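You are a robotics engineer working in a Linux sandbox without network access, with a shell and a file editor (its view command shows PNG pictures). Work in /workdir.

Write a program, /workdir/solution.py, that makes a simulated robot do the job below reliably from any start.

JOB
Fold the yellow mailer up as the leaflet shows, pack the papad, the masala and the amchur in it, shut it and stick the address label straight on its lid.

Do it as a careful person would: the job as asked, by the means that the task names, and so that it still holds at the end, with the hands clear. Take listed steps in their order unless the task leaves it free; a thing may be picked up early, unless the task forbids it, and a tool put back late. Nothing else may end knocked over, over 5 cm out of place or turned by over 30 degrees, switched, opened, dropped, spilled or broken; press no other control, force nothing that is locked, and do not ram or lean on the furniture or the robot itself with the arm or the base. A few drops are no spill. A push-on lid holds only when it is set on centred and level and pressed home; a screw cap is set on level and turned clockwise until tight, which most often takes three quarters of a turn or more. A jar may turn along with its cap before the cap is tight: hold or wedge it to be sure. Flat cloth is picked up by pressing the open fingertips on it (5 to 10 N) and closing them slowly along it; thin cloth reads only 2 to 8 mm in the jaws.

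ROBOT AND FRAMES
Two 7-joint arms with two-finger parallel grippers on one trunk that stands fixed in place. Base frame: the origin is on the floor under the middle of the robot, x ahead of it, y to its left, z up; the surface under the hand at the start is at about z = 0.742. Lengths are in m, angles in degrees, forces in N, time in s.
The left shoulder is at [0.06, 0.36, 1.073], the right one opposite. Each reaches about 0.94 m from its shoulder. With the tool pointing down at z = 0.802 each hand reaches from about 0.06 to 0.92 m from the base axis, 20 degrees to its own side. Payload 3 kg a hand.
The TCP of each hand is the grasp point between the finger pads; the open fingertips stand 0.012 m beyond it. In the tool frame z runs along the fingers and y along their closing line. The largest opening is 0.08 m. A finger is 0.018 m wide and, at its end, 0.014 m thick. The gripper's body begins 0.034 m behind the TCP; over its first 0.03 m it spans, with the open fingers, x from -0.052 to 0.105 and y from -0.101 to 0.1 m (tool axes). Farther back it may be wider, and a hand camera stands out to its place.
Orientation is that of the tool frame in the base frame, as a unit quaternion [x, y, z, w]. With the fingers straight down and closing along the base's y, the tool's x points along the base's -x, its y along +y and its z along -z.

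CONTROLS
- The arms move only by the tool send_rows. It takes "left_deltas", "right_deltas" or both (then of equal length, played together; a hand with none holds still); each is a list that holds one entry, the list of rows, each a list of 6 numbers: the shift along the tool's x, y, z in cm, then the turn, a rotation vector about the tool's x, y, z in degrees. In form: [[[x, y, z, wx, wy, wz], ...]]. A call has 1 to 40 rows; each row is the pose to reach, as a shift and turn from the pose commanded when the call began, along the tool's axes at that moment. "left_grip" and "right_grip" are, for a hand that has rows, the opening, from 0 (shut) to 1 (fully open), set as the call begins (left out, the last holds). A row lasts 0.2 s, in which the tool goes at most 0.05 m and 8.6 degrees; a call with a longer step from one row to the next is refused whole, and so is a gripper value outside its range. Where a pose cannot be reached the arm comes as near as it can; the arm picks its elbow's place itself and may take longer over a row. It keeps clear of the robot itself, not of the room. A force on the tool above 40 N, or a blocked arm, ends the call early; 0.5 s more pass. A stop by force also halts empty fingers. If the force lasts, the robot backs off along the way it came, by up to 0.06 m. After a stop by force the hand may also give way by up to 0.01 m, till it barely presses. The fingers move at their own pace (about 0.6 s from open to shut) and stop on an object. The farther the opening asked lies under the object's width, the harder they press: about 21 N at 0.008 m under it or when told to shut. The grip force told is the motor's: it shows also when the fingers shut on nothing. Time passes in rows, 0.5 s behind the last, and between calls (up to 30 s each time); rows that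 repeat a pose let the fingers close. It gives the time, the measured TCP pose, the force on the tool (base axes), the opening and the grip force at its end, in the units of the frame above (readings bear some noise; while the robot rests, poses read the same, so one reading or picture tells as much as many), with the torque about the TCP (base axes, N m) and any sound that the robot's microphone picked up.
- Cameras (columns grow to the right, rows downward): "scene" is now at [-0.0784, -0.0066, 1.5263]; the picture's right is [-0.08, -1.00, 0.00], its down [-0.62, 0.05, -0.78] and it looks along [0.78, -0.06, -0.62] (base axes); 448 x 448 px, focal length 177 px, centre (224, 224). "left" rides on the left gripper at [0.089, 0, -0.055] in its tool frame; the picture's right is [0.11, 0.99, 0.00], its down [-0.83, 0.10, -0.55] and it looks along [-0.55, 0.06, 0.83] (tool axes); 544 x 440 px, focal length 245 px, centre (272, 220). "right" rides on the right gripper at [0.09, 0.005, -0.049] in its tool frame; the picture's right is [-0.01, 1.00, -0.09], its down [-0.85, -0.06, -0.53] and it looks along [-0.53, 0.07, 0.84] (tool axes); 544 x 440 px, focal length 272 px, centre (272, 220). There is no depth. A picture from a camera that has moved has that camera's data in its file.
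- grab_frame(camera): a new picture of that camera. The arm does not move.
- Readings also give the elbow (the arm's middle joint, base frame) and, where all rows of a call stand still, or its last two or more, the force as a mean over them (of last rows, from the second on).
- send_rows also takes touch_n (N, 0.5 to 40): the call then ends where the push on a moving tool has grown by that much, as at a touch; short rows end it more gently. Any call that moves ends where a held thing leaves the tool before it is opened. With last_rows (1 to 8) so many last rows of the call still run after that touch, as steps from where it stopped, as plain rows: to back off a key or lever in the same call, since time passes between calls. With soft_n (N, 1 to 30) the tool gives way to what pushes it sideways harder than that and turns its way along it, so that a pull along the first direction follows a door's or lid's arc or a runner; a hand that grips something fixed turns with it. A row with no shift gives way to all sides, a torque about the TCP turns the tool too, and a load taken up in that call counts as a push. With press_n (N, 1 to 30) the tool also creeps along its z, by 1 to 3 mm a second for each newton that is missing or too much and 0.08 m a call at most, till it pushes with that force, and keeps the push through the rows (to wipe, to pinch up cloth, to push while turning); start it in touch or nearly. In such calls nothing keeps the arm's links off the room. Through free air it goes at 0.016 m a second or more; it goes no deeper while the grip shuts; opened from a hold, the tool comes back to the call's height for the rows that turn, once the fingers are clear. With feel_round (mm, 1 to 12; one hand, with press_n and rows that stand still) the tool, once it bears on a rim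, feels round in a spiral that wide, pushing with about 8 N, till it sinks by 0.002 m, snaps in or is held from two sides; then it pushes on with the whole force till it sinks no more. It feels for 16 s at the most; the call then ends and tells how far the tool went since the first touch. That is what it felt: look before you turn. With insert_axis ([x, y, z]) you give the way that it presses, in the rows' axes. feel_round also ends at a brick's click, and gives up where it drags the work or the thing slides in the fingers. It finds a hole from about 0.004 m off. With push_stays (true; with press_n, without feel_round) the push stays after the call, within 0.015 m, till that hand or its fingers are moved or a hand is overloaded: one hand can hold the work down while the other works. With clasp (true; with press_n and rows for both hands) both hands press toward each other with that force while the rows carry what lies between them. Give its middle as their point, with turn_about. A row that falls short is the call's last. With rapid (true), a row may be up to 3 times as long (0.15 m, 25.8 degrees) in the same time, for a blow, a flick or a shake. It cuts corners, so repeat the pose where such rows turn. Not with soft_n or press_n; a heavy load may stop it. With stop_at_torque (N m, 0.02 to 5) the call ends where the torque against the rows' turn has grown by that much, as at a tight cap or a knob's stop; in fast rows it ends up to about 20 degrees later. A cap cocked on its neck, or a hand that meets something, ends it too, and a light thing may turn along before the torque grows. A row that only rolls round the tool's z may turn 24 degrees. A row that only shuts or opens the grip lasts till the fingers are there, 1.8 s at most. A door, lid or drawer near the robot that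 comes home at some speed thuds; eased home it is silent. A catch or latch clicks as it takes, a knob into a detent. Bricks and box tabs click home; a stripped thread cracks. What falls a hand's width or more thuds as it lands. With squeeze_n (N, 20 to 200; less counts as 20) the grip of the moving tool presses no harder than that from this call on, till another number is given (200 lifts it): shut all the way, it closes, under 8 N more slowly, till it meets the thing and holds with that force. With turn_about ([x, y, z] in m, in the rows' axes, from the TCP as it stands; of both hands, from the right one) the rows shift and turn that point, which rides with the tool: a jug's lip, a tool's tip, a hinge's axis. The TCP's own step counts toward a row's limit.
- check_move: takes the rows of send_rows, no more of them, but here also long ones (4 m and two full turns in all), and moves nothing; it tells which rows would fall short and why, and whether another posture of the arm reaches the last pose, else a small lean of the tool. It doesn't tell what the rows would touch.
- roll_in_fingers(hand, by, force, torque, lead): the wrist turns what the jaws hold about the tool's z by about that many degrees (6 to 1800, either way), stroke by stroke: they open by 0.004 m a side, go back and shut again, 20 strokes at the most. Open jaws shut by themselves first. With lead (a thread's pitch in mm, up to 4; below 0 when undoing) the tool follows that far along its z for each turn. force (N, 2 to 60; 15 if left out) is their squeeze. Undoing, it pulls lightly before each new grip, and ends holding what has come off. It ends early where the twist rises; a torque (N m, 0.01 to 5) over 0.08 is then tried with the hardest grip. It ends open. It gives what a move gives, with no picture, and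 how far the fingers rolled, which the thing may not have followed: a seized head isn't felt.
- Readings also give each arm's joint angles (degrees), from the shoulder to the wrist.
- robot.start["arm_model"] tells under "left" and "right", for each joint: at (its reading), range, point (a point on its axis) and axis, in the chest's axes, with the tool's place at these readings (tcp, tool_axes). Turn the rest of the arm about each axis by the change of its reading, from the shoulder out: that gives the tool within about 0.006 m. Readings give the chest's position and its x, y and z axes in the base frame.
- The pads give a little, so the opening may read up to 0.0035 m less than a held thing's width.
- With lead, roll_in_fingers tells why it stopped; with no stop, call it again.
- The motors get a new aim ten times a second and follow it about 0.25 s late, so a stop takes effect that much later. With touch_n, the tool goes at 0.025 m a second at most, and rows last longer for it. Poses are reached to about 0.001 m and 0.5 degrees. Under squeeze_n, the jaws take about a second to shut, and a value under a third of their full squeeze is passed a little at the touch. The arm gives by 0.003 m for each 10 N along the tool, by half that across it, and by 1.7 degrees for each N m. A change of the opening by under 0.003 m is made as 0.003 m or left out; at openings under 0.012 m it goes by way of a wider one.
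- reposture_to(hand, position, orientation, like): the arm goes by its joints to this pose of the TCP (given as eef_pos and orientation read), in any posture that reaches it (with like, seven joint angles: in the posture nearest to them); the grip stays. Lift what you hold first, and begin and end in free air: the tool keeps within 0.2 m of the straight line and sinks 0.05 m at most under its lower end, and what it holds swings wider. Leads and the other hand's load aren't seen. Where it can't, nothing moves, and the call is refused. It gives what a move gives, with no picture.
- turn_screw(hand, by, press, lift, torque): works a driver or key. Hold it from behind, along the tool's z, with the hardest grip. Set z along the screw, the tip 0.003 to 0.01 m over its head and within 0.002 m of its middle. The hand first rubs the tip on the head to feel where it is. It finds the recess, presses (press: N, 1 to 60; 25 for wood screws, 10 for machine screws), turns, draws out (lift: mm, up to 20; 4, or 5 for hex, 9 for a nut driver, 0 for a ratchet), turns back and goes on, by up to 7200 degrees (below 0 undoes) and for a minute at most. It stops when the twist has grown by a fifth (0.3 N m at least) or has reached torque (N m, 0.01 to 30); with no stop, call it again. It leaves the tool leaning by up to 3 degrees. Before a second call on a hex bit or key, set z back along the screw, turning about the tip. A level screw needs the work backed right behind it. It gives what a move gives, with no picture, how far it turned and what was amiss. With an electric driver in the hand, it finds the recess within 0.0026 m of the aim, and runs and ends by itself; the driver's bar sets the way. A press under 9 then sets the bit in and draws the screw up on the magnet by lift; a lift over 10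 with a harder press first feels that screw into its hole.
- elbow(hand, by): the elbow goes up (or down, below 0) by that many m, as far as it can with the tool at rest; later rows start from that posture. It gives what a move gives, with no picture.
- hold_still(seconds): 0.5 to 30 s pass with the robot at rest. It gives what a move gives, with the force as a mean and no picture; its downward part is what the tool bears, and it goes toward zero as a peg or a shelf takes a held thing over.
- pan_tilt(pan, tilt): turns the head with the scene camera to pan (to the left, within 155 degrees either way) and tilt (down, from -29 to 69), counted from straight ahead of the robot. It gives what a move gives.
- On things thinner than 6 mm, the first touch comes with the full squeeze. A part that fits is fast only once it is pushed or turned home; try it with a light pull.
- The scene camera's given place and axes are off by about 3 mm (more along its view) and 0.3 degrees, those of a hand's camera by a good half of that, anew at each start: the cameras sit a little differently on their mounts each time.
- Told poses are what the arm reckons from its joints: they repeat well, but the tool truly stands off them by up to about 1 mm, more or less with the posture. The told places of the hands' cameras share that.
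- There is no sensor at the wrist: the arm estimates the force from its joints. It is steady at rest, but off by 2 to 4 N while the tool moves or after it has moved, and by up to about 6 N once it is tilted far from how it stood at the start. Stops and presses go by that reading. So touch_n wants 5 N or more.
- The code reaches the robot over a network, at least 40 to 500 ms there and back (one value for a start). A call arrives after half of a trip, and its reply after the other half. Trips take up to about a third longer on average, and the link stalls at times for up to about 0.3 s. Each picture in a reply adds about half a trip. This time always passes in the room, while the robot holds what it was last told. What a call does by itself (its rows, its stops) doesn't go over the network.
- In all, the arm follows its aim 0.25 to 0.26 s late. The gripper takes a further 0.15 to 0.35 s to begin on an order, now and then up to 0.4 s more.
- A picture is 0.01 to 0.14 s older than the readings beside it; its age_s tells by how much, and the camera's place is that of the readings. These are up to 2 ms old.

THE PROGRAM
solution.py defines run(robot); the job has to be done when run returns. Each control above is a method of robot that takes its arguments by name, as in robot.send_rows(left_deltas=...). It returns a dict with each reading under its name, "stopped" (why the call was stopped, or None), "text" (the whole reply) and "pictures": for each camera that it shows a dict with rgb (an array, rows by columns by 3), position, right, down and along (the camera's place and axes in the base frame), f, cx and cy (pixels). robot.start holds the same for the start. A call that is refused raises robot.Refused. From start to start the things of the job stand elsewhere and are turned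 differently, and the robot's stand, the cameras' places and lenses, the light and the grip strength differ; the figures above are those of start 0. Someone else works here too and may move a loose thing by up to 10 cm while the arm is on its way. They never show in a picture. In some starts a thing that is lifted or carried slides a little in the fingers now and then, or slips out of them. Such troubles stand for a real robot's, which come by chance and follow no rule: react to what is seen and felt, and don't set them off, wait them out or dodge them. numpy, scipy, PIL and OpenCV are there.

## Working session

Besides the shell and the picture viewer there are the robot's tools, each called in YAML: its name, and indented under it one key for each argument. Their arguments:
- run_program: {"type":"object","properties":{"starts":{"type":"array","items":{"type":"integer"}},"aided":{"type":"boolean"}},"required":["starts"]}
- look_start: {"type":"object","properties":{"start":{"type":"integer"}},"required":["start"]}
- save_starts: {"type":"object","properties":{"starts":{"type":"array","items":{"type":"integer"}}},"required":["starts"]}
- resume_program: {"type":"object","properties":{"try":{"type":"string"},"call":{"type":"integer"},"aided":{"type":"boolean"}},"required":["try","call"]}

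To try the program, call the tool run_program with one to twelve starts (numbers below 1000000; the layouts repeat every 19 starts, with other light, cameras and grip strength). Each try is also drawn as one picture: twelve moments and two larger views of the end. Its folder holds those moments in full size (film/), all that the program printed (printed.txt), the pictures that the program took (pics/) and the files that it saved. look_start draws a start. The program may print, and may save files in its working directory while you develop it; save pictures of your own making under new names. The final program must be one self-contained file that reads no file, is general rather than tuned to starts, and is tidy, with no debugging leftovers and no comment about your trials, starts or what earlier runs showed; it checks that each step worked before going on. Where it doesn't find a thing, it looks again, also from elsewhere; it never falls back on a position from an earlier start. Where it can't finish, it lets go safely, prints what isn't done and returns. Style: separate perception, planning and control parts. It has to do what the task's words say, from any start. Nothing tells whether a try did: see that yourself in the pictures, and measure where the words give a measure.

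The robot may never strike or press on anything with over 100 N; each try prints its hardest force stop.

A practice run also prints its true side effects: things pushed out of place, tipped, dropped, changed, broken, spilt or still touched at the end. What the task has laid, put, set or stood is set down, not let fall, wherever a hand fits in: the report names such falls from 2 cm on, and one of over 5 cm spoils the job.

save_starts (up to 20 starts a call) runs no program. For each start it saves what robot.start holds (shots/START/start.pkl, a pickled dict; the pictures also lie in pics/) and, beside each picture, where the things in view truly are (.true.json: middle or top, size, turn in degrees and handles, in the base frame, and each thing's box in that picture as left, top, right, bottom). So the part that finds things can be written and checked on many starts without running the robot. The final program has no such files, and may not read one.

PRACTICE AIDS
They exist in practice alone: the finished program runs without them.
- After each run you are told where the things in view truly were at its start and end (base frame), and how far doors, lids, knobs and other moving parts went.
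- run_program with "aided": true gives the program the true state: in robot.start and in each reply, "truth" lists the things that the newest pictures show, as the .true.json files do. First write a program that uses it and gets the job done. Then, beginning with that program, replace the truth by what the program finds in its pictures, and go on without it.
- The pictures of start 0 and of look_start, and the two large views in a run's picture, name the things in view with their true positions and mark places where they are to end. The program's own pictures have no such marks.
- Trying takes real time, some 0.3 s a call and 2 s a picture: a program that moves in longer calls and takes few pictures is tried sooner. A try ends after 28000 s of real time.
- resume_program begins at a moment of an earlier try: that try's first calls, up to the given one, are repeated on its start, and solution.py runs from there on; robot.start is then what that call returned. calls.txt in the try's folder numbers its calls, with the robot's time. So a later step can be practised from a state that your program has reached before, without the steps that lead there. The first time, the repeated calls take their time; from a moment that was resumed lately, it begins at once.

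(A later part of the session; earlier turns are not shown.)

```bash
cd /workdir && ls -la . dev runs && cat dev/base.py && cat dev/seq.py && cat dev/x.py
```

```text
.:
total 52
drwxr-xr-x  8 agent agent  4096 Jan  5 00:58 .
drwxr-xr-x 22 root  root   4096 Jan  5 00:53 ..
drwxr-xr-x  2 agent agent  4096 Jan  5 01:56 dev
drwxr-xr-x  2 agent agent  4096 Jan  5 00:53 pics
drwxr-xr-x 24 agent agent  4096 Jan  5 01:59 runs
drwxr-xr-x 21 agent agent  4096 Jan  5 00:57 shots
-rw-r--r--  1 agent agent 17386 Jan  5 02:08 solution.py
drwxr-xr-x  3 agent agent  4096 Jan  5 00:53 start0
drwxr-xr-x  3 agent agent  4096 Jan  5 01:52 tmp

dev:
total 76
drwxr-xr-x 2 agent agent 4096 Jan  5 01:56 .
drwxr-xr-x 8 agent agent 4096 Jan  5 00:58 ..
-rw-r--r-- 1 agent agent 6505 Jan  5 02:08 base.py
-rw-r--r-- 1 agent agent 3237 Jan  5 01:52 dry.py
-rw-r--r-- 1 agent agent 1930 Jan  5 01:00 e1.py
-rw-r--r-- 1 agent agent 1892 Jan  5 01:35 e2.py
-rw-r--r-- 1 agent agent  891 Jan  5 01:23 e3.py
-rw-r--r-- 1 agent agent 1139 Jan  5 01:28 fitc.py
-rw-r--r-- 1 agent agent 1082 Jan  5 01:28 fitc2.py
-rw-r--r-- 1 agent agent 2958 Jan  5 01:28 kin.py
-rwxr-xr-x 1 agent agent  183 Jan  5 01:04 last.sh
-rwxr-xr-x 1 agent agent  128 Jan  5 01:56 mk.sh
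-rw-r--r-- 1 agent agent 2653 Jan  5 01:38 model.py
-rw-r--r-- 1 agent agent  749 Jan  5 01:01 mont.py
-rw-r--r-- 1 agent agent 7880 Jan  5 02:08 seq.py
-rw-r--r-- 1 agent agent 2351 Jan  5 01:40 seq1.py
-rw-r--r-- 1 agent agent  348 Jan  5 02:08 x.py

runs:
total 96
drwxr-xr-x 24 agent agent 4096 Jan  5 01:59 .
drwxr-xr-x  8 agent agent 4096 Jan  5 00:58 ..
drwxr-xr-x  3 agent agent 4096 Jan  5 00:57 002_start1
drwxr-xr-x  4 agent agent 4096 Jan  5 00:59 003_start0
drwxr-xr-x  4 agent agent 4096 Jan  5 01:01 004_start0
drwxr-xr-x  4 agent agent 4096 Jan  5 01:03 005_start0
drwxr-xr-x  4 agent agent 4096 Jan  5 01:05 006_start0
drwxr-xr-x  4 agent agent 4096 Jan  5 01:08 007_start0
drwxr-xr-x  4 agent agent 4096 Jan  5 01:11 008_start0
drwxr-xr-x  4 agent agent 4096 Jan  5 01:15 009_start0
drwxr-xr-x  4 agent agent 4096 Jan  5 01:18 010_start3
drwxr-xr-x  4 agent agent 4096 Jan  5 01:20 011_start3
drwxr-xr-x  4 agent agent 4096 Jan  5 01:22 012_start3
drwxr-xr-x  4 agent agent 4096 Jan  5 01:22 013_start3
drwxr-xr-x  4 agent agent 4096 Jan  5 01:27 014_start3
drwxr-xr-x  4 agent agent 4096 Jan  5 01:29 015_start3
drwxr-xr-x  4 agent agent 4096 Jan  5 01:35 016_start3
drwxr-xr-x  4 agent agent 4096 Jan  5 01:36 017_start3
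drwxr-xr-x  4 agent agent 4096 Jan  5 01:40 018_start3
drwxr-xr-x  4 agent agent 4096 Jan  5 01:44 019_start3
drwxr-xr-x  4 agent agent 4096 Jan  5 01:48 020_start3
drwxr-xr-x  4 agent agent 4096 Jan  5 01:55 021_start3
drwxr-xr-x  4 agent agent 4096 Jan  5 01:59 022_start3
drwxr-xr-x  4 agent agent 4096 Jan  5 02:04 023_start3
import math, json, time
import numpy as np
import cv2
from scipy.spatial.transform import Rotation as Rot

def unit(v):
    v = np.asarray(v, float)
    return v / np.linalg.norm(v)
def rz(d): return Rot.from_rotvec([0, 0, math.radians(d)]).as_matrix()
def cs(d): return math.cos(math.radians(d)), math.sin(math.radians(d))
DOWN = np.diag([-1., 1., -1.])
TIP = 0.0127
HANDS = ('left', 'right')
SIDE = {'left': 1, 'right': -1}

def ori(q):
    """q: x, y, z, yaw, lean_x, lean_y"""
    return Rot.from_rotvec(np.radians([-q[5], q[4], 0])).as_matrix() @ rz(q[3]) @ DOWN

def to_q(p, R, near):
    up = -R[:, 2]
    h = math.hypot(up[0], up[1]); a = math.degrees(math.atan2(h, up[2]))
    l = up[:2] / max(h, 1e-9) * a
    M = Rot.from_rotvec(np.radians([-l[1], l[0], 0])).as_matrix().T @ R @ DOWN
    y = math.degrees(math.atan2(M[1, 0], M[0, 0]))
    return np.array([*p, y + 360 * round((near - y) / 360), *l])

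def log(*a):
    with open('log.txt', 'a') as f: print(*a, file=f)

def eased(far, ang, step, turn):
    n = 1
    while True:
        i = np.arange(n)
        size = np.minimum(0.006 + 0.011 * np.minimum(i + 0.6, n - 1 - i), min(step, turn * max(far, 1e-6) / max(ang, 1e-6)))
        if n == 1: size = np.minimum(0.012, [min(step, turn * max(far, 1e-6) / max(ang, 1e-6))])
        if size.sum() >= max(far, 1e-6) * (1 - 1e-6): return np.cumsum(size) / size.sum()
        n += 1

class Bot:
    def __init__(s, robot):
        s.r = robot; s.last = robot.start
        if 'left_eef_pos' not in s.last: s.last = robot.hold_still(seconds=0.5)
        s.cmd = {h: s.meas(h) for h in HANDS}
        s.T = {}; s.n = -1; s.note()
    def meas(s, h):
        p = np.array(s.last[h + '_eef_pos']); R = Rot.from_quat(s.last[h + '_orientation']).as_matrix()
        az = math.degrees(math.atan2(p[1] - 0.36 * SIDE[h], p[0] - 0.06))
        return to_q(p, R, az + SIDE[h] * s.last[h + '_joint angles'][6])
    def force(s, h): return np.array(s.last[h + '_force'])
    def note(s):
        s.n += 1; s.fresh = set()
        with open('raw.jsonl', 'a') as f: f.write(json.dumps({k: v for k, v in s.last.items() if k not in ('pictures', 'text')}) + '\n')
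        for t in s.last.get('truth', []):
            k = t['name'].replace('yellow mailer ', ''); s.T[k] = t; s.fresh.add(k)
        for k, v in s.last.items():
            if not (k.startswith(('left_', 'right_', 'chest', 'head', 'stop', 'hardest')) or 'joints allow' in k or k in ('text', 'time', 'truth', 'pictures', 'arm_model')): log('  ##', k.replace('out of reach, approached as far as the arm can',''), v)
    def box(s):
        if hasattr(s,'O') and type(s.r).__name__=='Fake': return
        m = s.T['yellow mailer']
        s.O = np.array([*m['centre'][:2], s.O[2] if hasattr(s,'O') else m['foot_top_z'][0]]); s.yaw = m['yaw']; s.B = rz(s.yaw)
        s.L, s.W = m['size'][:2]
    def P(s, u, v, z, xdir=-90, lean=(0, 0), off=(0, 0, 0)):
        """off: tool-frame offset from the fingertip centre; lean: (toward +u, toward +v) degrees"""
        l = s.B[:2, :2] @ np.array(lean, float)
        q = np.array([0, 0, 0, xdir + s.yaw + 180, *l], float)
        q[:3] = s.O + s.B @ np.array([u, v, z]) - ori(q) @ (np.array(off) + [0, 0, TIP])
        return q
    def G(s, p, z, x, near=-90, off=(0, 0, 0)):
        z = unit(z); x = unit(np.array(x, float) - z * (z @ x)); R = s.B @ np.column_stack([x, np.cross(z, x), z])
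        return to_q(s.O + s.B @ np.array(p) - R @ (np.array(off) + [0, 0, TIP]), R, near + s.yaw + 180)
    def st(s, tag='', hands='lr'):
        o = f'[{s.n}] {tag}'
        for h in HANDS:
            if h[0] in hands:
                q = s.meas(h)
                o += f' {h[0]}:' + ','.join(f'{x*1000:.1f}' for x in s.B.T @ (q[:3] + ori(q)[:, 2] * TIP - s.O)) + ' F' + ','.join(f'{x:.1f}' for x in s.B.T @ s.force(h)) + f" w{s.last[h+'_gripper_width']*1000:.0f}"
        m = s.T['yellow mailer']
        o += ' M' + ('' if 'yellow mailer' in s.fresh else '~') + ','.join(f'{x*1000:.0f}' for x in s.B.T @ (np.array(m['centre']) - s.O)) + f" y{m['yaw']-s.yaw:.0f} t{m.get('tilt')} |"
        for k, t in sorted(s.T.items()):
            if 'now' in t and abs(t['now']) > 1.5 and k in s.fresh:
                o += ' ' + ''.join(w[0] for w in k.replace(' wall','').split()) + f"={t['now']:.0f}"
        log(o)
    def pic(s, c):
        r = s.r.grab_frame(camera=c)
        keep = s.last; s.last = dict(truth=r.get('truth', [])); s.note(); s.last = keep
        return r['pictures'][c]
    def rows(s, h, poses):
        q0 = s.cmd[h]; R0 = ori(q0)
        return [[*map(float, R0.T @ (q[:3] - q0[:3]) * 100), *map(float, np.degrees(Rot.from_matrix(R0.T @ ori(q)).as_rotvec()))] for q in poses]
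    def move(s, left=None, right=None, step=0.04, turn=8.0, grip=None, hold=0, **kw):
        ways = {h: np.atleast_2d(w) for h, w in (('left', left), ('right', right)) if w is not None}
        n = max(len(w) for w in ways.values())
        dense = {h: [] for h in ways}
        prev = {h: s.cmd[h] for h in ways}
        for i in range(n):
            tgt = {h: w[min(i, len(w) - 1)] for h, w in ways.items()}
            far = max(np.linalg.norm((tgt[h] - prev[h])[:3]) for h in ways)
            ang = max(abs((tgt[h] - prev[h])[3]) + np.linalg.norm((tgt[h] - prev[h])[4:]) for h in ways)
            for h in ways: dense[h] += [prev[h] + (tgt[h] - prev[h]) * t for t in eased(far, ang, step, turn)]
            prev = tgt
        for h in ways: dense[h] += [dense[h][-1]] * hold
        N = len(next(iter(dense.values())))
        i = 0
        while i < N:
            j = min(N, i + 40)
            for h in ways:
                for m in range(i, j):
                    if np.abs(dense[h][m] - s.cmd[h])[3:].sum() > 150: j = m; break
            a = dict(kw)
            for h in ways:
                a[h + '_deltas'] = [s.rows(h, dense[h][i:j])]
                if grip and h in grip: a[h + '_grip'] = float(grip[h])
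            s.last = s.r.send_rows(**a)
            for h in ways: s.cmd[h] = dense[h][j - 1]
            s.note()
            if s.last['stopped']:
                log('STOP', s.last['stopped'][8:150])
                for h in HANDS: s.cmd[h] = s.meas(h)
                break
            short = [h for h in ways if any(k.startswith(h + ' hand out of reach') for k in s.last)]
            for h in short: s.cmd[h] = s.meas(h)
            if short: break
            i = j
        return s.last
    def rel(s, h, u=0, v=0, z=0):
        q = s.cmd[h].copy(); q[:3] += s.B @ [u, v, z]; return q
def sync(b,*hs):
    for h in hs: b.cmd[h]=b.meas(h)
def park(h): return np.array([0.58,0.28*SIDE[h],0.98,0,0,0.])
def wait(b,t):
    b.last=b.r.hold_still(seconds=t); b.note(); b.st(f'wait{t}','')
def go(b,h,way,grip=None,**k): return b.move(**{h:way},grip=None if grip is None else {h:grip},**k)
def up(q,z):
    q=q.copy(); q[2]+=z; return q
def hold(b,h,q,grip,F=18,over=0.08):
    """q: touching pose"""
    go(b,h,[up(q,over),up(q,0.004)],grip)
    go(b,h,up(q,-F/3000),step=0.0015); b.st('hold',h[0])
def unhold(b,h,z=0.09): go(b,h,up(b.cmd[h],z))
def drag(b,x,y,yaw,rho=0.09,d=None):
    if d is None: d=-90-(b.yaw+yaw)/2
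    c,sn=cs(d)
    Q=lambda z: {h:b.P(-SIDE[h]*rho*c,-SIDE[h]*rho*sn,z,d-90-90*SIDE[h],(-SIDE[h]*10*c,-SIDE[h]*10*sn)) for h in HANDS}
    b.move(**Q(0.09),grip={h:0.1 for h in HANDS}); b.move(**Q(0.008)); b.move(**Q(0.0015),step=0.0015)
    O=b.O.copy(); y0=b.yaw; way=[]
    for t in np.linspace(0,1,9)[1:]:
        b.O[:2]=O[:2]+t*(np.array([x,y])-O[:2]); b.yaw=y0+t*(yaw-y0); b.B=rz(b.yaw); way.append(Q(0.0015))
    b.move(**{h:[w[h] for w in way] for h in HANDS},step=0.012,turn=6); b.st('dragged')
    b.move(**Q(0.09)); b.box()
def pry(b,h,hinge,out,R,xdir,sgn,F,top=35,normal=None):
    """hinge: (u,v) under the contact; out: unit (u,v) from hinge to the edge; sgn: which finger"""
    hinge,out=np.array(hinge),np.array(out,float); off=(0,sgn*0.054,0)
    def arc(a,r=R,z=0):
        c,s=cs(a); return b.P(*(hinge+out*(r*c+0.0015*s)),0.0015+r*s-0.0015*c+z,xdir,-out,off)
    go(b,h,[arc(0,R+0.007,0.04),arc(0,R+0.007,0.004)],1)
    go(b,h,[arc(0,R+0.006,-0.0005),arc(0)],step=0.0015)
    n=np.r_[-out if normal is None else normal,-0.2]; n=ori(b.cmd[h]).T@b.B@unit(n)
    go(b,h,[arc(0)]*5+[arc(a) for a in (1.5,3,6,9,*range(12,top+1,4),*range(top-4,top//2,-4))],press_n=F,insert_axis=list(map(float,n))); b.st('pried')
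    go(b,h,b.rel(h,*(out*0.02)),step=0.006); b.st('off',''); sync(b,h)
def swing(b,hinge,out,R,xdir,sgn,a,lean=(0,0),h0=0.012,w=0.08):
    hinge,out=np.array(hinge),np.array(out,float); c,s=cs(a)
    tilt=-(np.array(lean)@out)
    r,hh=(R,min(h0,max(0,R*s-0.001))) if a<=90+tilt else (R-h0,0)
    return b.P(*(hinge+out*(r*c+0.0015*s-0.0025*max(c,0))),0.0015+r*s-0.0015*c,xdir,np.array(lean)-out,(0,sgn*(w/2+0.014),-hh))
def front(b):
    P=b.P; R=b.H-0.0015; hv=-b.W/2
    hold(b,'left',P(-0.035,0.015,0.0045,-90,(0,15)),1); go(b,'left',b.rel('left',v=-0.003))
    go(b,'right',P(0.1,-0.22,0.1,0))
    pry(b,'right',(0.035,hv),(0,-1),R,0,-1,9)
    go(b,'left',up(b.cmd['left'],0.015)); b.box()
    hold(b,'left',P(-0.075,0.015,0.0045,-90,(0,15)),1,over=0.01); go(b,'left',b.rel('left',v=-0.003))
    S=lambda a: swing(b,(0.06,hv),(0,-1),R,0,-1,a,(np.clip((a-10)/4,0,15),0))
    q=S(5); q[:3]+=b.B@[0,-0.008,0]
    go(b,'right',q,step=0.01)
    go(b,'right',[S(a) for a in range(5,141,5)]); b.st('front')
    go(b,'right',[S(a) for a in range(140,49,-10)]); b.st('rel','')
    go(b,'right',b.rel('right',u=0.15,v=-0.02,z=0.08)); b.box()
def back(b):
    P=b.P; w=b.L/2-0.011; R=b.H+b.W-0.0033-0.0075-0.02/3; hinge=(-w-0.02,b.W/2)
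    go(b,'left',[up(b.cmd['left'],0.07),P(-0.2,0.15,0.1,-161)])
    hold(b,'right',P(0.06,-0.005,0.004,-90,(0,10)),1)
    pry(b,'left',hinge,(0,1),R,-161,-1,6,top=32,normal=(0.32,-0.95))
    S=lambda a: swing(b,hinge,(0,1),R,-161-min(19,a/4),-1,a,(-np.clip((a-8),0,25),0),0.015)
    q=S(2); q[:3]+=b.B@[0,0.008,0]
    go(b,'left',q,step=0.01)
    go(b,'left',[S(a) for a in range(2,75,4)]); b.st('back')
    go(b,'left',[S(a) for a in range(74,21,-4)]); b.st('rel','')
    go(b,'left',b.rel('left',u=-0.06,v=0.02,z=0.03))
    back2(b)
def corner(b,s,bk,l,out=0.0,down=0.0):
    c,sn=cs(bk); c2,s2=cs(bk+l); chain=np.array([0,c2,s2]); side=np.array([s,0,0.]); d=unit(chain+side)
    p=np.array([s*(b.L/2-0.011),b.W/2+b.H*c,0.0015+b.H*sn-down])+chain*(b.W-0.0033)+d*(out-0.022)
    return b.G(p,-d,side-chain,90*s-90)
def back2(b):
    P=b.P; C=lambda *a,**k: corner(b,-1,*a,**k)
    go(b,'left',[C(28,22,0.06),C(28,22)],1); b.st('astride')
    go(b,'left',C(28,22),0,hold=2); b.st('pinched')
    go(b,'left',[C(a,22-(a-28)*0.4) for a in range(28,69,4)]); b.st('up')
    unhold(b,'right',0.08)
    go(b,'right',P(0.19,0,0.08))
    hold(b,'right',P(b.L/2+0.085,0,0.004,0,(10,0)),0.85,16)
    go(b,'left',[C(a,6) for a in range(68,139,5)]); b.st('over')
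    go(b,'left',[C(138,l) for l in range(6,-45,-5)]); b.st('lidback')
    go(b,'left',[C(a,np.interp(a,(72,138),(-12,-44))) for a in range(137,71,-5)]); b.st('rest')
    unhold(b,'right')
    O=b.O.copy(); y0=b.yaw; way=[]
    for t in np.linspace(0,1,9)[1:]:
        b.O[:2]=O[:2]+t*(np.array([0.53,0.03])-O[:2]); b.yaw=y0+t*(-90-y0); b.B=rz(b.yaw); way.append(C(72,-12))
    go(b,'left',way,step=0.012); b.st('moved','l')
    go(b,'left',C(72,-12),0.8,hold=2); go(b,'left',[C(72,-12,0.06),P(-0.22,0,0.12)]); b.st('free',''); b.box()
def ears(b,h):
    s=-SIDE[h]; e=b.L/2-0.0033; nm='right' if s>0 else 'left'
    for t,wall in ((-1,'front'),(1,'back')):
        c,sn=cs(72)
        along=np.array([0,t*c,sn]); inward=np.array([0,-t*sn,c]); side=np.array([s,0,0.])
        def E(a,r=0.45*b.W-0.010):
            c,sn=cs(a); d=side*c+inward*sn; n=-side*sn+inward*c
            lean=(0,0) if t<0 else (0,-np.interp(a,(30,100),(25,3)))
            m=ori(b.P(0,0,0,-90,lean)).T@b.B@n
            p=np.array([s*e,t*b.W/2,0.0015])+along*(0.69*b.H+0.003)+d*r-n*(0.0015+0.009*abs(m[0])+0.007*abs(m[1])+max(0,m[2])*0.013)
            return b.P(*p,-90,lean,(0,s*0.047,-0.013))
        q=E(-8); q[:3]+=b.B@[s*0.035,0,0]
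        go(b,h,[up(q,0.02)+np.r_[b.B@[s*0.03,0,0],0,0,0],q],1)
        go(b,h,[E(a) for a in range(-8,145,8)]); b.st('ear',h[0])
        go(b,h,[E(a) for a in range(140,45,-15)]); b.st('rel','')
        go(b,h,b.rel(h,u=s*0.04))
def side(b,h):
    s=-SIDE[h]; a0=b.L/2; R=2*b.H+TOP-0.002; V=-0.02; hinge=(s*a0,V); H=b.H
    o='left' if h=='right' else 'right'
    unhold(b,o,0.015); hold(b,o,b.P(-s*0.085,0,0.0045,-90,(s,8)),1,14,0.01)
    pry(b,h,hinge,(s,0),R,-90,s,3.5,top=32)
    S=lambda a,w=0.08,l=0: swing(b,hinge,(s,0),R,-90,s,a,(s*l,0),0.014,w)
    q=S(2); q[:3]+=b.B@[s*0.008,0,0]
    go(b,h,q,step=0.01)
    go(b,h,[S(a) for a in range(2,51,4)]); b.st('side50',h[0])
    w=0.036
    go(b,h,[S(50,w)],w/0.08,step=0.005)
    go(b,h,[S(a,w,(a-50)/2) for a in range(54,91,4)]); b.st('side90',h[0])
    go(b,h,[S(a,w,max(0,a-50)/2) for a in range(86,37,-6)]); b.st('rel',h[0])
    unhold(b,o,0.015); hold(b,o,b.P(-s*(b.L/2+0.082),0,0.003,-90),0.35,14,0.01)
    def roll(f):
        c1,s1=cs(min(45,f*0.6)); c,sn=cs(f); l=np.interp(f,(70,130),(20,5))
        r,y=(0.042,w/2+0.014) if f<70 else (0.028,w/2)
        u=a0+0.003-TOP*s1-r*sn+0.0015*c; z=0.0015+H+TOP*c1+r*c+0.0015*sn
        return b.P(s*u,V,z,-90,(s*l,0),(0,s*y,0))
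    b.box(); go(b,h,[S(a,w,max(0,a-50)/2) for a in range(42,91,4)]); b.st('side90',h[0])
    for f0,f1 in ((0,45),(45,90),(90,110),(110,130)):
        go(b,h,[roll(f) for f in np.linspace(f0,f1,5)]); b.st(f'roll{f1}',h[0])
    def astride(depth,w,l=0,gap=0.002): return b.P(s*(a0+gap),V,H+0.003-depth,-90,(s*l,0),(0,-s*w/2,0))
    go(b,h,astride(0.026,w,0,0.006),step=0.003); b.st('roll',h[0]); b.pic(h)
    go(b,h,astride(0.029,0.024,0,0.004),0.024/0.08,step=0.002,hold=1); b.st('roll',h[0])
    go(b,h,astride(0.036,0.024,0,0.004),step=0.003); b.st('roll',h[0]); b.pic(h)
    go(b,h,astride(0.037,0.0106),0,step=0.002,hold=2); b.st('shut',h[0])
    go(b,h,b.cmd[h],0.5,hold=3); b.st('open',h[0])
    unhold(b,h); b.st('',''); b.pic(h)
def run(robot):
    b = Bot(robot); b.box(); b.H=0.056; b.O[2]=0.7377
    b.move(left=park('left'),right=park('right'))
    drag(b,0.51,0.03,-50); go(b,'right',park('right'))
    front(b); back(b)
    go(b,'right',b.P(0.2,0,0.09))
    hold(b,'right',b.P(b.L/2+0.082,0,0.003,-90),0.35,14); b.box()
    ears(b,'left'); b.pic('left'); b.box(); side(b,'left')
def run(robot):
    b = Bot(robot); b.box(); b.H=0.056; b.O[2]=0.7377; P=b.P
    b.cmd['left'][2]-=0.005
    go(b,'left',up(b.cmd['left'],0.015)); sync(b,'left'); b.cmd['left']
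    back(b)
    go(b,'right',b.P(0.2,0,0.09))
    hold(b,'right',b.P(b.L/2+0.082,0,0.003,-90),0.35,14); b.box()
    ears(b,'left'); b.pic('left'); b.box(); side(b,'left')
```

```bash
cd /workdir && cat dev/model.py dev/mk.sh dev/dry.py dev/kin.py dev/last.sh dev/mont.py
```

```text
CARD = 0.003
TOP = 0.0066

def flat_panels(L, W, H):
    """name -> (parent, point on the hinge, outward direction, outline), all in the flat blank's (u, v)."""
    a, b = L / 2, W / 2
    lid, wing, flap, ear = W - 0.0033, H - 0.009, H - 0.0055, 0.45 * W
    e, w, f = a - 0.0033, a - 0.011, a - 0.0145
    v1, v2 = b + H, b + H + lid
    rect = lambda u, lo, hi: [(-u, lo), (u, lo), (u, hi), (-u, hi)]
    corner = [(f - 0.025 + 0.025 * c, v2 + flap - 0.025 + 0.025 * s) for c, s in map(cs, (0, 22.5, 45, 67.5, 90))]
    P = {'floor': (None, (0, 0), (1, 0), rect(a, -b, b)),
         'front': ('floor', (0, -b), (0, -1), rect(e, -v1 + 0.0015, -b)),
         'back': ('floor', (0, b), (0, 1), rect(e, b, v1)),
         'lid': ('back', (0, v1), (0, 1), rect(w, v1, v2)),
         'flap': ('lid', (0, v2), (0, 1), [(-f, v2), (f, v2)] + corner + [(-u, v) for u, v in corner[::-1]])}
    for s, n in ((1, '+'), (-1, '-')):
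        m = lambda pts, t=1: [(s * u, t * v) for u, v in pts][::s * t]
        u1, u2, u3 = a + H, a + H + TOP, a + 2 * H + TOP - 0.002
        P['outer' + n] = ('floor', (s * a, 0), (s, 0), m([(a, -b - 0.0015), (u1, -b - 0.0015), (u1, b + 0.0015), (a, b + 0.0015)]))
        P['top' + n] = ('outer' + n, (s * u1, 0), (s, 0), m([(u1, 0.003 - b), (u2, 0.003 - b), (u2, b - 0.003), (u1, b - 0.003)]))
        P['inner' + n] = ('top' + n, (s * u2, 0), (s, 0), m([(u2, 0.003 - b), (u3, 0.006 - b), (u3, b - 0.006), (u2, b - 0.003)]))
        shape = [(e, b + 0.002), (e + ear - 0.004, b + 0.0025), (e + ear, b + 0.0065), (e + ear, b + 0.69 * H), (e + 0.47 * ear, v1 - 0.004), (e, v1 - 0.003)]
        P['front ear' + n] = ('front', (s * e, 0), (s, 0), m(shape, -1))
        P['back ear' + n] = ('back', (s * e, 0), (s, 0), m(shape))
        curve = [(0, 0.003), (0.2, 0.005), (0.45, 0.012), (0.7, 0.023), (0.88, 0.034), (1, 0.045)]
        P['wing' + n] = ('lid', (s * w, 0), (s, 0), m([(w + k * wing, v1 + d) for k, d in curve] + [(w + wing, v2 - 0.0075 - wing / 3), (w, v2 - 0.0075)]))
    return P

def folded_panels(L, W, H, angles):
    """name -> (outline in the box's frame, normal of the inner face), with the hinges at these angles."""
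    out, place = {}, {None: (np.eye(3), np.zeros(3))}
    for name, (parent, at, away, outline) in flat_panels(L, W, H).items():
        R, t = place[parent]
        at = np.array([*at, CARD / 2])
        turn = Rot.from_rotvec(math.radians(angles.get(name, 0)) * np.array([away[1], -away[0], 0.])).as_matrix()
        R, t = R @ turn, t + R @ (at - turn @ at)
        place[name] = R, t
        out[name] = (np.c_[outline, np.full(len(outline), CARD / 2)] @ R.T + t, R[:, 2])
    return out
#!/bin/bash
cd /workdir; cat dev/base.py dev/model.py dev/seq.py $X > solution.py; [ -n "$1" ] && python3 dev/dry.py "$@"; true
"""dry run: python3 dev/dry.py START [raw.jsonl index]"""
import sys, pickle, json, os, numpy as np, importlib.util
sys.path.insert(0,'/workdir/dev')
from scipy.spatial.transform import Rotation as Rot
import kin
class Fake:
    class Refused(Exception): pass
    def __init__(s, n, raw=None):
        s.start = pickle.load(open(f'/workdir/shots/{n}/start.pkl','rb'))
        s.start['truth'] = json.load(open(f'/workdir/shots/{n}/pics/000_scene.true.json'))['things']
        if raw: s.start.update(raw)
        s.j = {h: np.array(s.start[h+'_joint angles']) for h in ('left','right')}
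        s.p = {h: (np.array(s.start[h+'_eef_pos']), Rot.from_quat(s.start[h+'_orientation']).as_matrix()) for h in s.j}
        s.w = {h: s.start[h+'_gripper_width'] for h in s.j}; s.n = 0; s.t = 0
    def reply(s):
        r = dict(stopped=None, text='', truth=s.start['truth'], time=s.t)
        for h in s.j:
            r.update({h+'_eef_pos': list(s.p[h][0]), h+'_orientation': list(Rot.from_matrix(s.p[h][1]).as_quat()), h+'_force':[0,0,0], h+'_ft_torque':[0,0,0], h+'_gripper_width': s.w[h], h+'_joint angles': list(s.j[h])})
        return r
    def hold_still(s, seconds): s.t += seconds; return s.reply()
    def grab_frame(s, camera): return dict(pictures=s.start['pictures'], truth=s.start['truth'])
    def send_rows(s, **a):
        s.n += 1
        hs = [h for h in s.j if h+'_deltas' in a]; p0 = dict(s.p); best=(9,''); bad=set()
        for h in hs: s.w[h] = a.get(h+'_grip', s.w[h]/0.08)*0.08
        N=len(a[hs[0]+'_deltas'][0]); s.t += N*0.2+0.8
        for i in range(N):
            for h in hs:
                row = np.array(a[h+'_deltas'][0][i]); p,R = p0[h]
                s.p[h] = (p+R@row[:3]/100, R@Rot.from_rotvec(np.radians(row[3:])).as_matrix())
                j, e = kin.ik(h, s.j[h], *s.p[h], it=30)
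                if e>0.002: bad.add(h+' unreachable')
                else: s.j[h]=j
                rg=np.array(kin.AM[h]['range']); m=np.minimum(s.j[h]-rg[:,0],rg[:,1]-s.j[h])
                if m.min()<6: bad.add(f'{h} j{m.argmin()+1}')
            if i%3==0 or i==N-1:
                d = kin.pairs(kin.parts('left',s.j['left'],s.w['left']), kin.parts('right',s.j['right'],s.w['right']))
                k=min(d,key=d.get); best=min(best,(d[k],f'{k} row {i}/{N}'))
        if os.environ.get('J') and s.n%int(os.environ['J'])==0: print(s.n,*[(s.j[h].round().astype(int).tolist(),round(kin.fk(h,s.j[h])[2][3][2],2)) for h in s.j])
        if best[0]<0.025 or bad:
            f=sys._getframe(2)
            while f.f_code.co_name in ('go','move'): f=f.f_back
            print(f'call {s.n} {f.f_code.co_name}+{f.f_lineno-f.f_code.co_firstlineno}: {best[0]*1000:.0f} {best[1]}', *bad)
        return s.reply()
if __name__=='__main__':
    raw=None
    if len(sys.argv)>2:
        rs=[json.loads(l) for l in open(sys.argv[2]+'/raw.jsonl')]; raw=rs[int(sys.argv[3])]
    spec=importlib.util.spec_from_file_location('sol','/workdir/solution.py'); m=importlib.util.module_from_spec(spec); spec.loader.exec_module(m)
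    os.makedirs('/workdir/tmp/dry',exist_ok=True); os.chdir('/workdir/tmp/dry'); os.system('rm -f log.txt raw.jsonl')
    r=Fake(int(sys.argv[1]),raw); m.run(r); print('time',round(r.t), 'calls', r.n)
import pickle, numpy as np, math
from scipy.spatial.transform import Rotation as Rot
from base import ori, to_q, rz, TIP
AM = pickle.load(open('/workdir/shots/0/start.pkl','rb'))['arm_model']
def rod(a,t):
    K=np.array([[0,-a[2],a[1]],[a[2],0,-a[0]],[-a[1],a[0],0]]); return np.eye(3)+math.sin(t)*K+(1-math.cos(t))*K@K
def fk(h,j):
    m=AM[h]; R=np.eye(3); t=np.array([0,0,1.0731]); pts=[];axs=[]
    for i in range(7):
        p=np.array(m['point'][i]);a=np.array(m['axis'][i]);a/=np.linalg.norm(a)
        pts.append(R@p+t);axs.append(R@a)
        Ri=rod(a,math.radians(j[i]-m['at'][i])); t=t+R@(p-Ri@p); R=R@Ri
    return R@np.array(m['tcp'])+t, R@np.array(m['tool_axes']).T, np.array(pts), np.array(axs)
def ik(h,j,p,R,it=12,w=np.ones(7),j0=None,k=0):
    j=np.array(j,float); rg=np.array(AM[h]['range'])
    for _ in range(it):
        P,Q,pts,axs=fk(h,j)
        e=np.r_[p-P,Rot.from_matrix(R@Q.T).as_rotvec()]
        if np.abs(e).max()<2e-4: break
        J=np.vstack([np.cross(axs,P-pts).T,axs.T])*w
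        Ji=J.T@np.linalg.inv(J@J.T+1e-4*np.eye(6))
        d=w*(Ji@e)
        if k: d+=(np.eye(7)-Ji@J)@np.radians(j0-j)*k
        j=np.clip(j+np.degrees(d)*min(1,0.3/np.abs(d).max()),rg[:,0],rg[:,1])
    return j, np.abs(e).max()

def grid(lo,hi,s=0.01):
    g=np.stack(np.meshgrid(*[np.linspace(a,b,max(1,int(math.ceil((b-a)/s))+1)) for a,b in zip(lo,hi)],indexing='ij'),-1).reshape(-1,3)
    on=(np.isclose(g,lo)|np.isclose(g,hi)).any(1); return g[on]
def seg(a,b,n=8): return np.linspace(a,b,n)
HANDP={'body':(grid([-0.012,-0.090,-0.10],[0.012,0.090,-0.044]),0.010),
 'belly':(grid([-0.012,-0.075,-0.085],[0.012,0.075,-0.075]),0.014),
 'box':(grid([-0.052,-0.017,-0.082],[-0.03,0.017,-0.044]),0.0),
 'cam':(np.array([[0.094,0,-0.063]]),0.02),
 'brk':(seg([0.03,0,-0.09],[0.09,0,-0.065]),0.007),
 'l7':(seg([0,0,-0.13],[0,0,-0.2]),0.045),
 'pilot':(seg([0,0,-0.135],[-0.035,-0.035,-0.128]),0.022)}
def fingers(w):
    o=[]
    for s in (1,-1):
        f=np.vstack([grid([-0.009,0,-0.005],[0.009,0.014,0.0127],0.005),grid([-0.01,0.012,-0.034],[0.01,0.026,-0.02],0.005),grid([-0.0095,0.012,-0.013],[0.0095,0.02,-0.012],0.005)])
        f[:,1]=(f[:,1]+w/2)*s; o.append(f)
    return np.vstack(o)
def parts(h,j,w=None):
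    p,R,pts,axs=fk(h,j)
    o={k:(v@R.T+p,r) for k,(v,r) in HANDP.items()}
    top=p-R[:,2]*0.207
    o['l6']=(np.vstack([seg(top-R[:,2]*0.01,pts[5])]),0.05)
    f=axs[4]*np.sign(axs[4]@(pts[5]-pts[3]))
    o['l5']=(seg(pts[5]-f*0.36,pts[5]-f*0.22),0.055)
    for nm,sg in (('l5a',SG[h]),):
        o[nm]=(np.vstack([seg(pts[5]+sg*axs[5]*0.075-f*0.0,pts[5]+sg*axs[5]*0.06-f*0.2)]),0.035)
        o[nm+'h']=(seg(pts[5],pts[5]+sg*axs[5]*0.075),0.052)
    o['l5m']=(seg(pts[5]-f*0.22,pts[5]),0.052)
    if w is not None: o['fing']=(fingers(w)@R.T+p,0)
    return o
SG={'left':-1,'right':-1}
from scipy.spatial.distance import cdist
def pairs(A,B): return {(a,b):cdist(A[a][0],B[b][0]).min()-A[a][1]-B[b][1] for a in A for b in B}
#!/bin/bash
cd /workdir; R=$(ls -d runs/* | tail -1); echo $R; cat $R/log.txt; F=$(ls $R/pics/*.png | grep -v 000_); [ -n "$F" ] && python3 dev/mont.py tmp/a.png ${1:-3} ${2:-1} 1 $F
import sys, cv2, numpy as np, glob, os
# usage: mont.py out cols scale rot files...
out, cols, scale, rot = sys.argv[1], int(sys.argv[2]), float(sys.argv[3]), int(sys.argv[4])
ims=[]
for f in sys.argv[5:]:
    im=cv2.imread(f)
    if rot and 'scene' not in f and 'film' not in f: im=cv2.rotate(im,cv2.ROTATE_180)
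    im=cv2.resize(im,None,fx=scale,fy=scale,interpolation=cv2.INTER_CUBIC if scale>1 else cv2.INTER_AREA)
    cv2.putText(im,os.path.basename(f)[:-4],(3,14),0,0.5,(0,255,0),1)
    ims.append(im)
H=max(i.shape[0] for i in ims);W=max(i.shape[1] for i in ims)
rows=(len(ims)+cols-1)//cols
M=np.zeros((rows*H,cols*W,3),np.uint8)
for k,i in enumerate(ims): M[k//cols*H:k//cols*H+i.shape[0],k%cols*W:k%cols*W+i.shape[1]]=i
cv2.imwrite(out,M)
```

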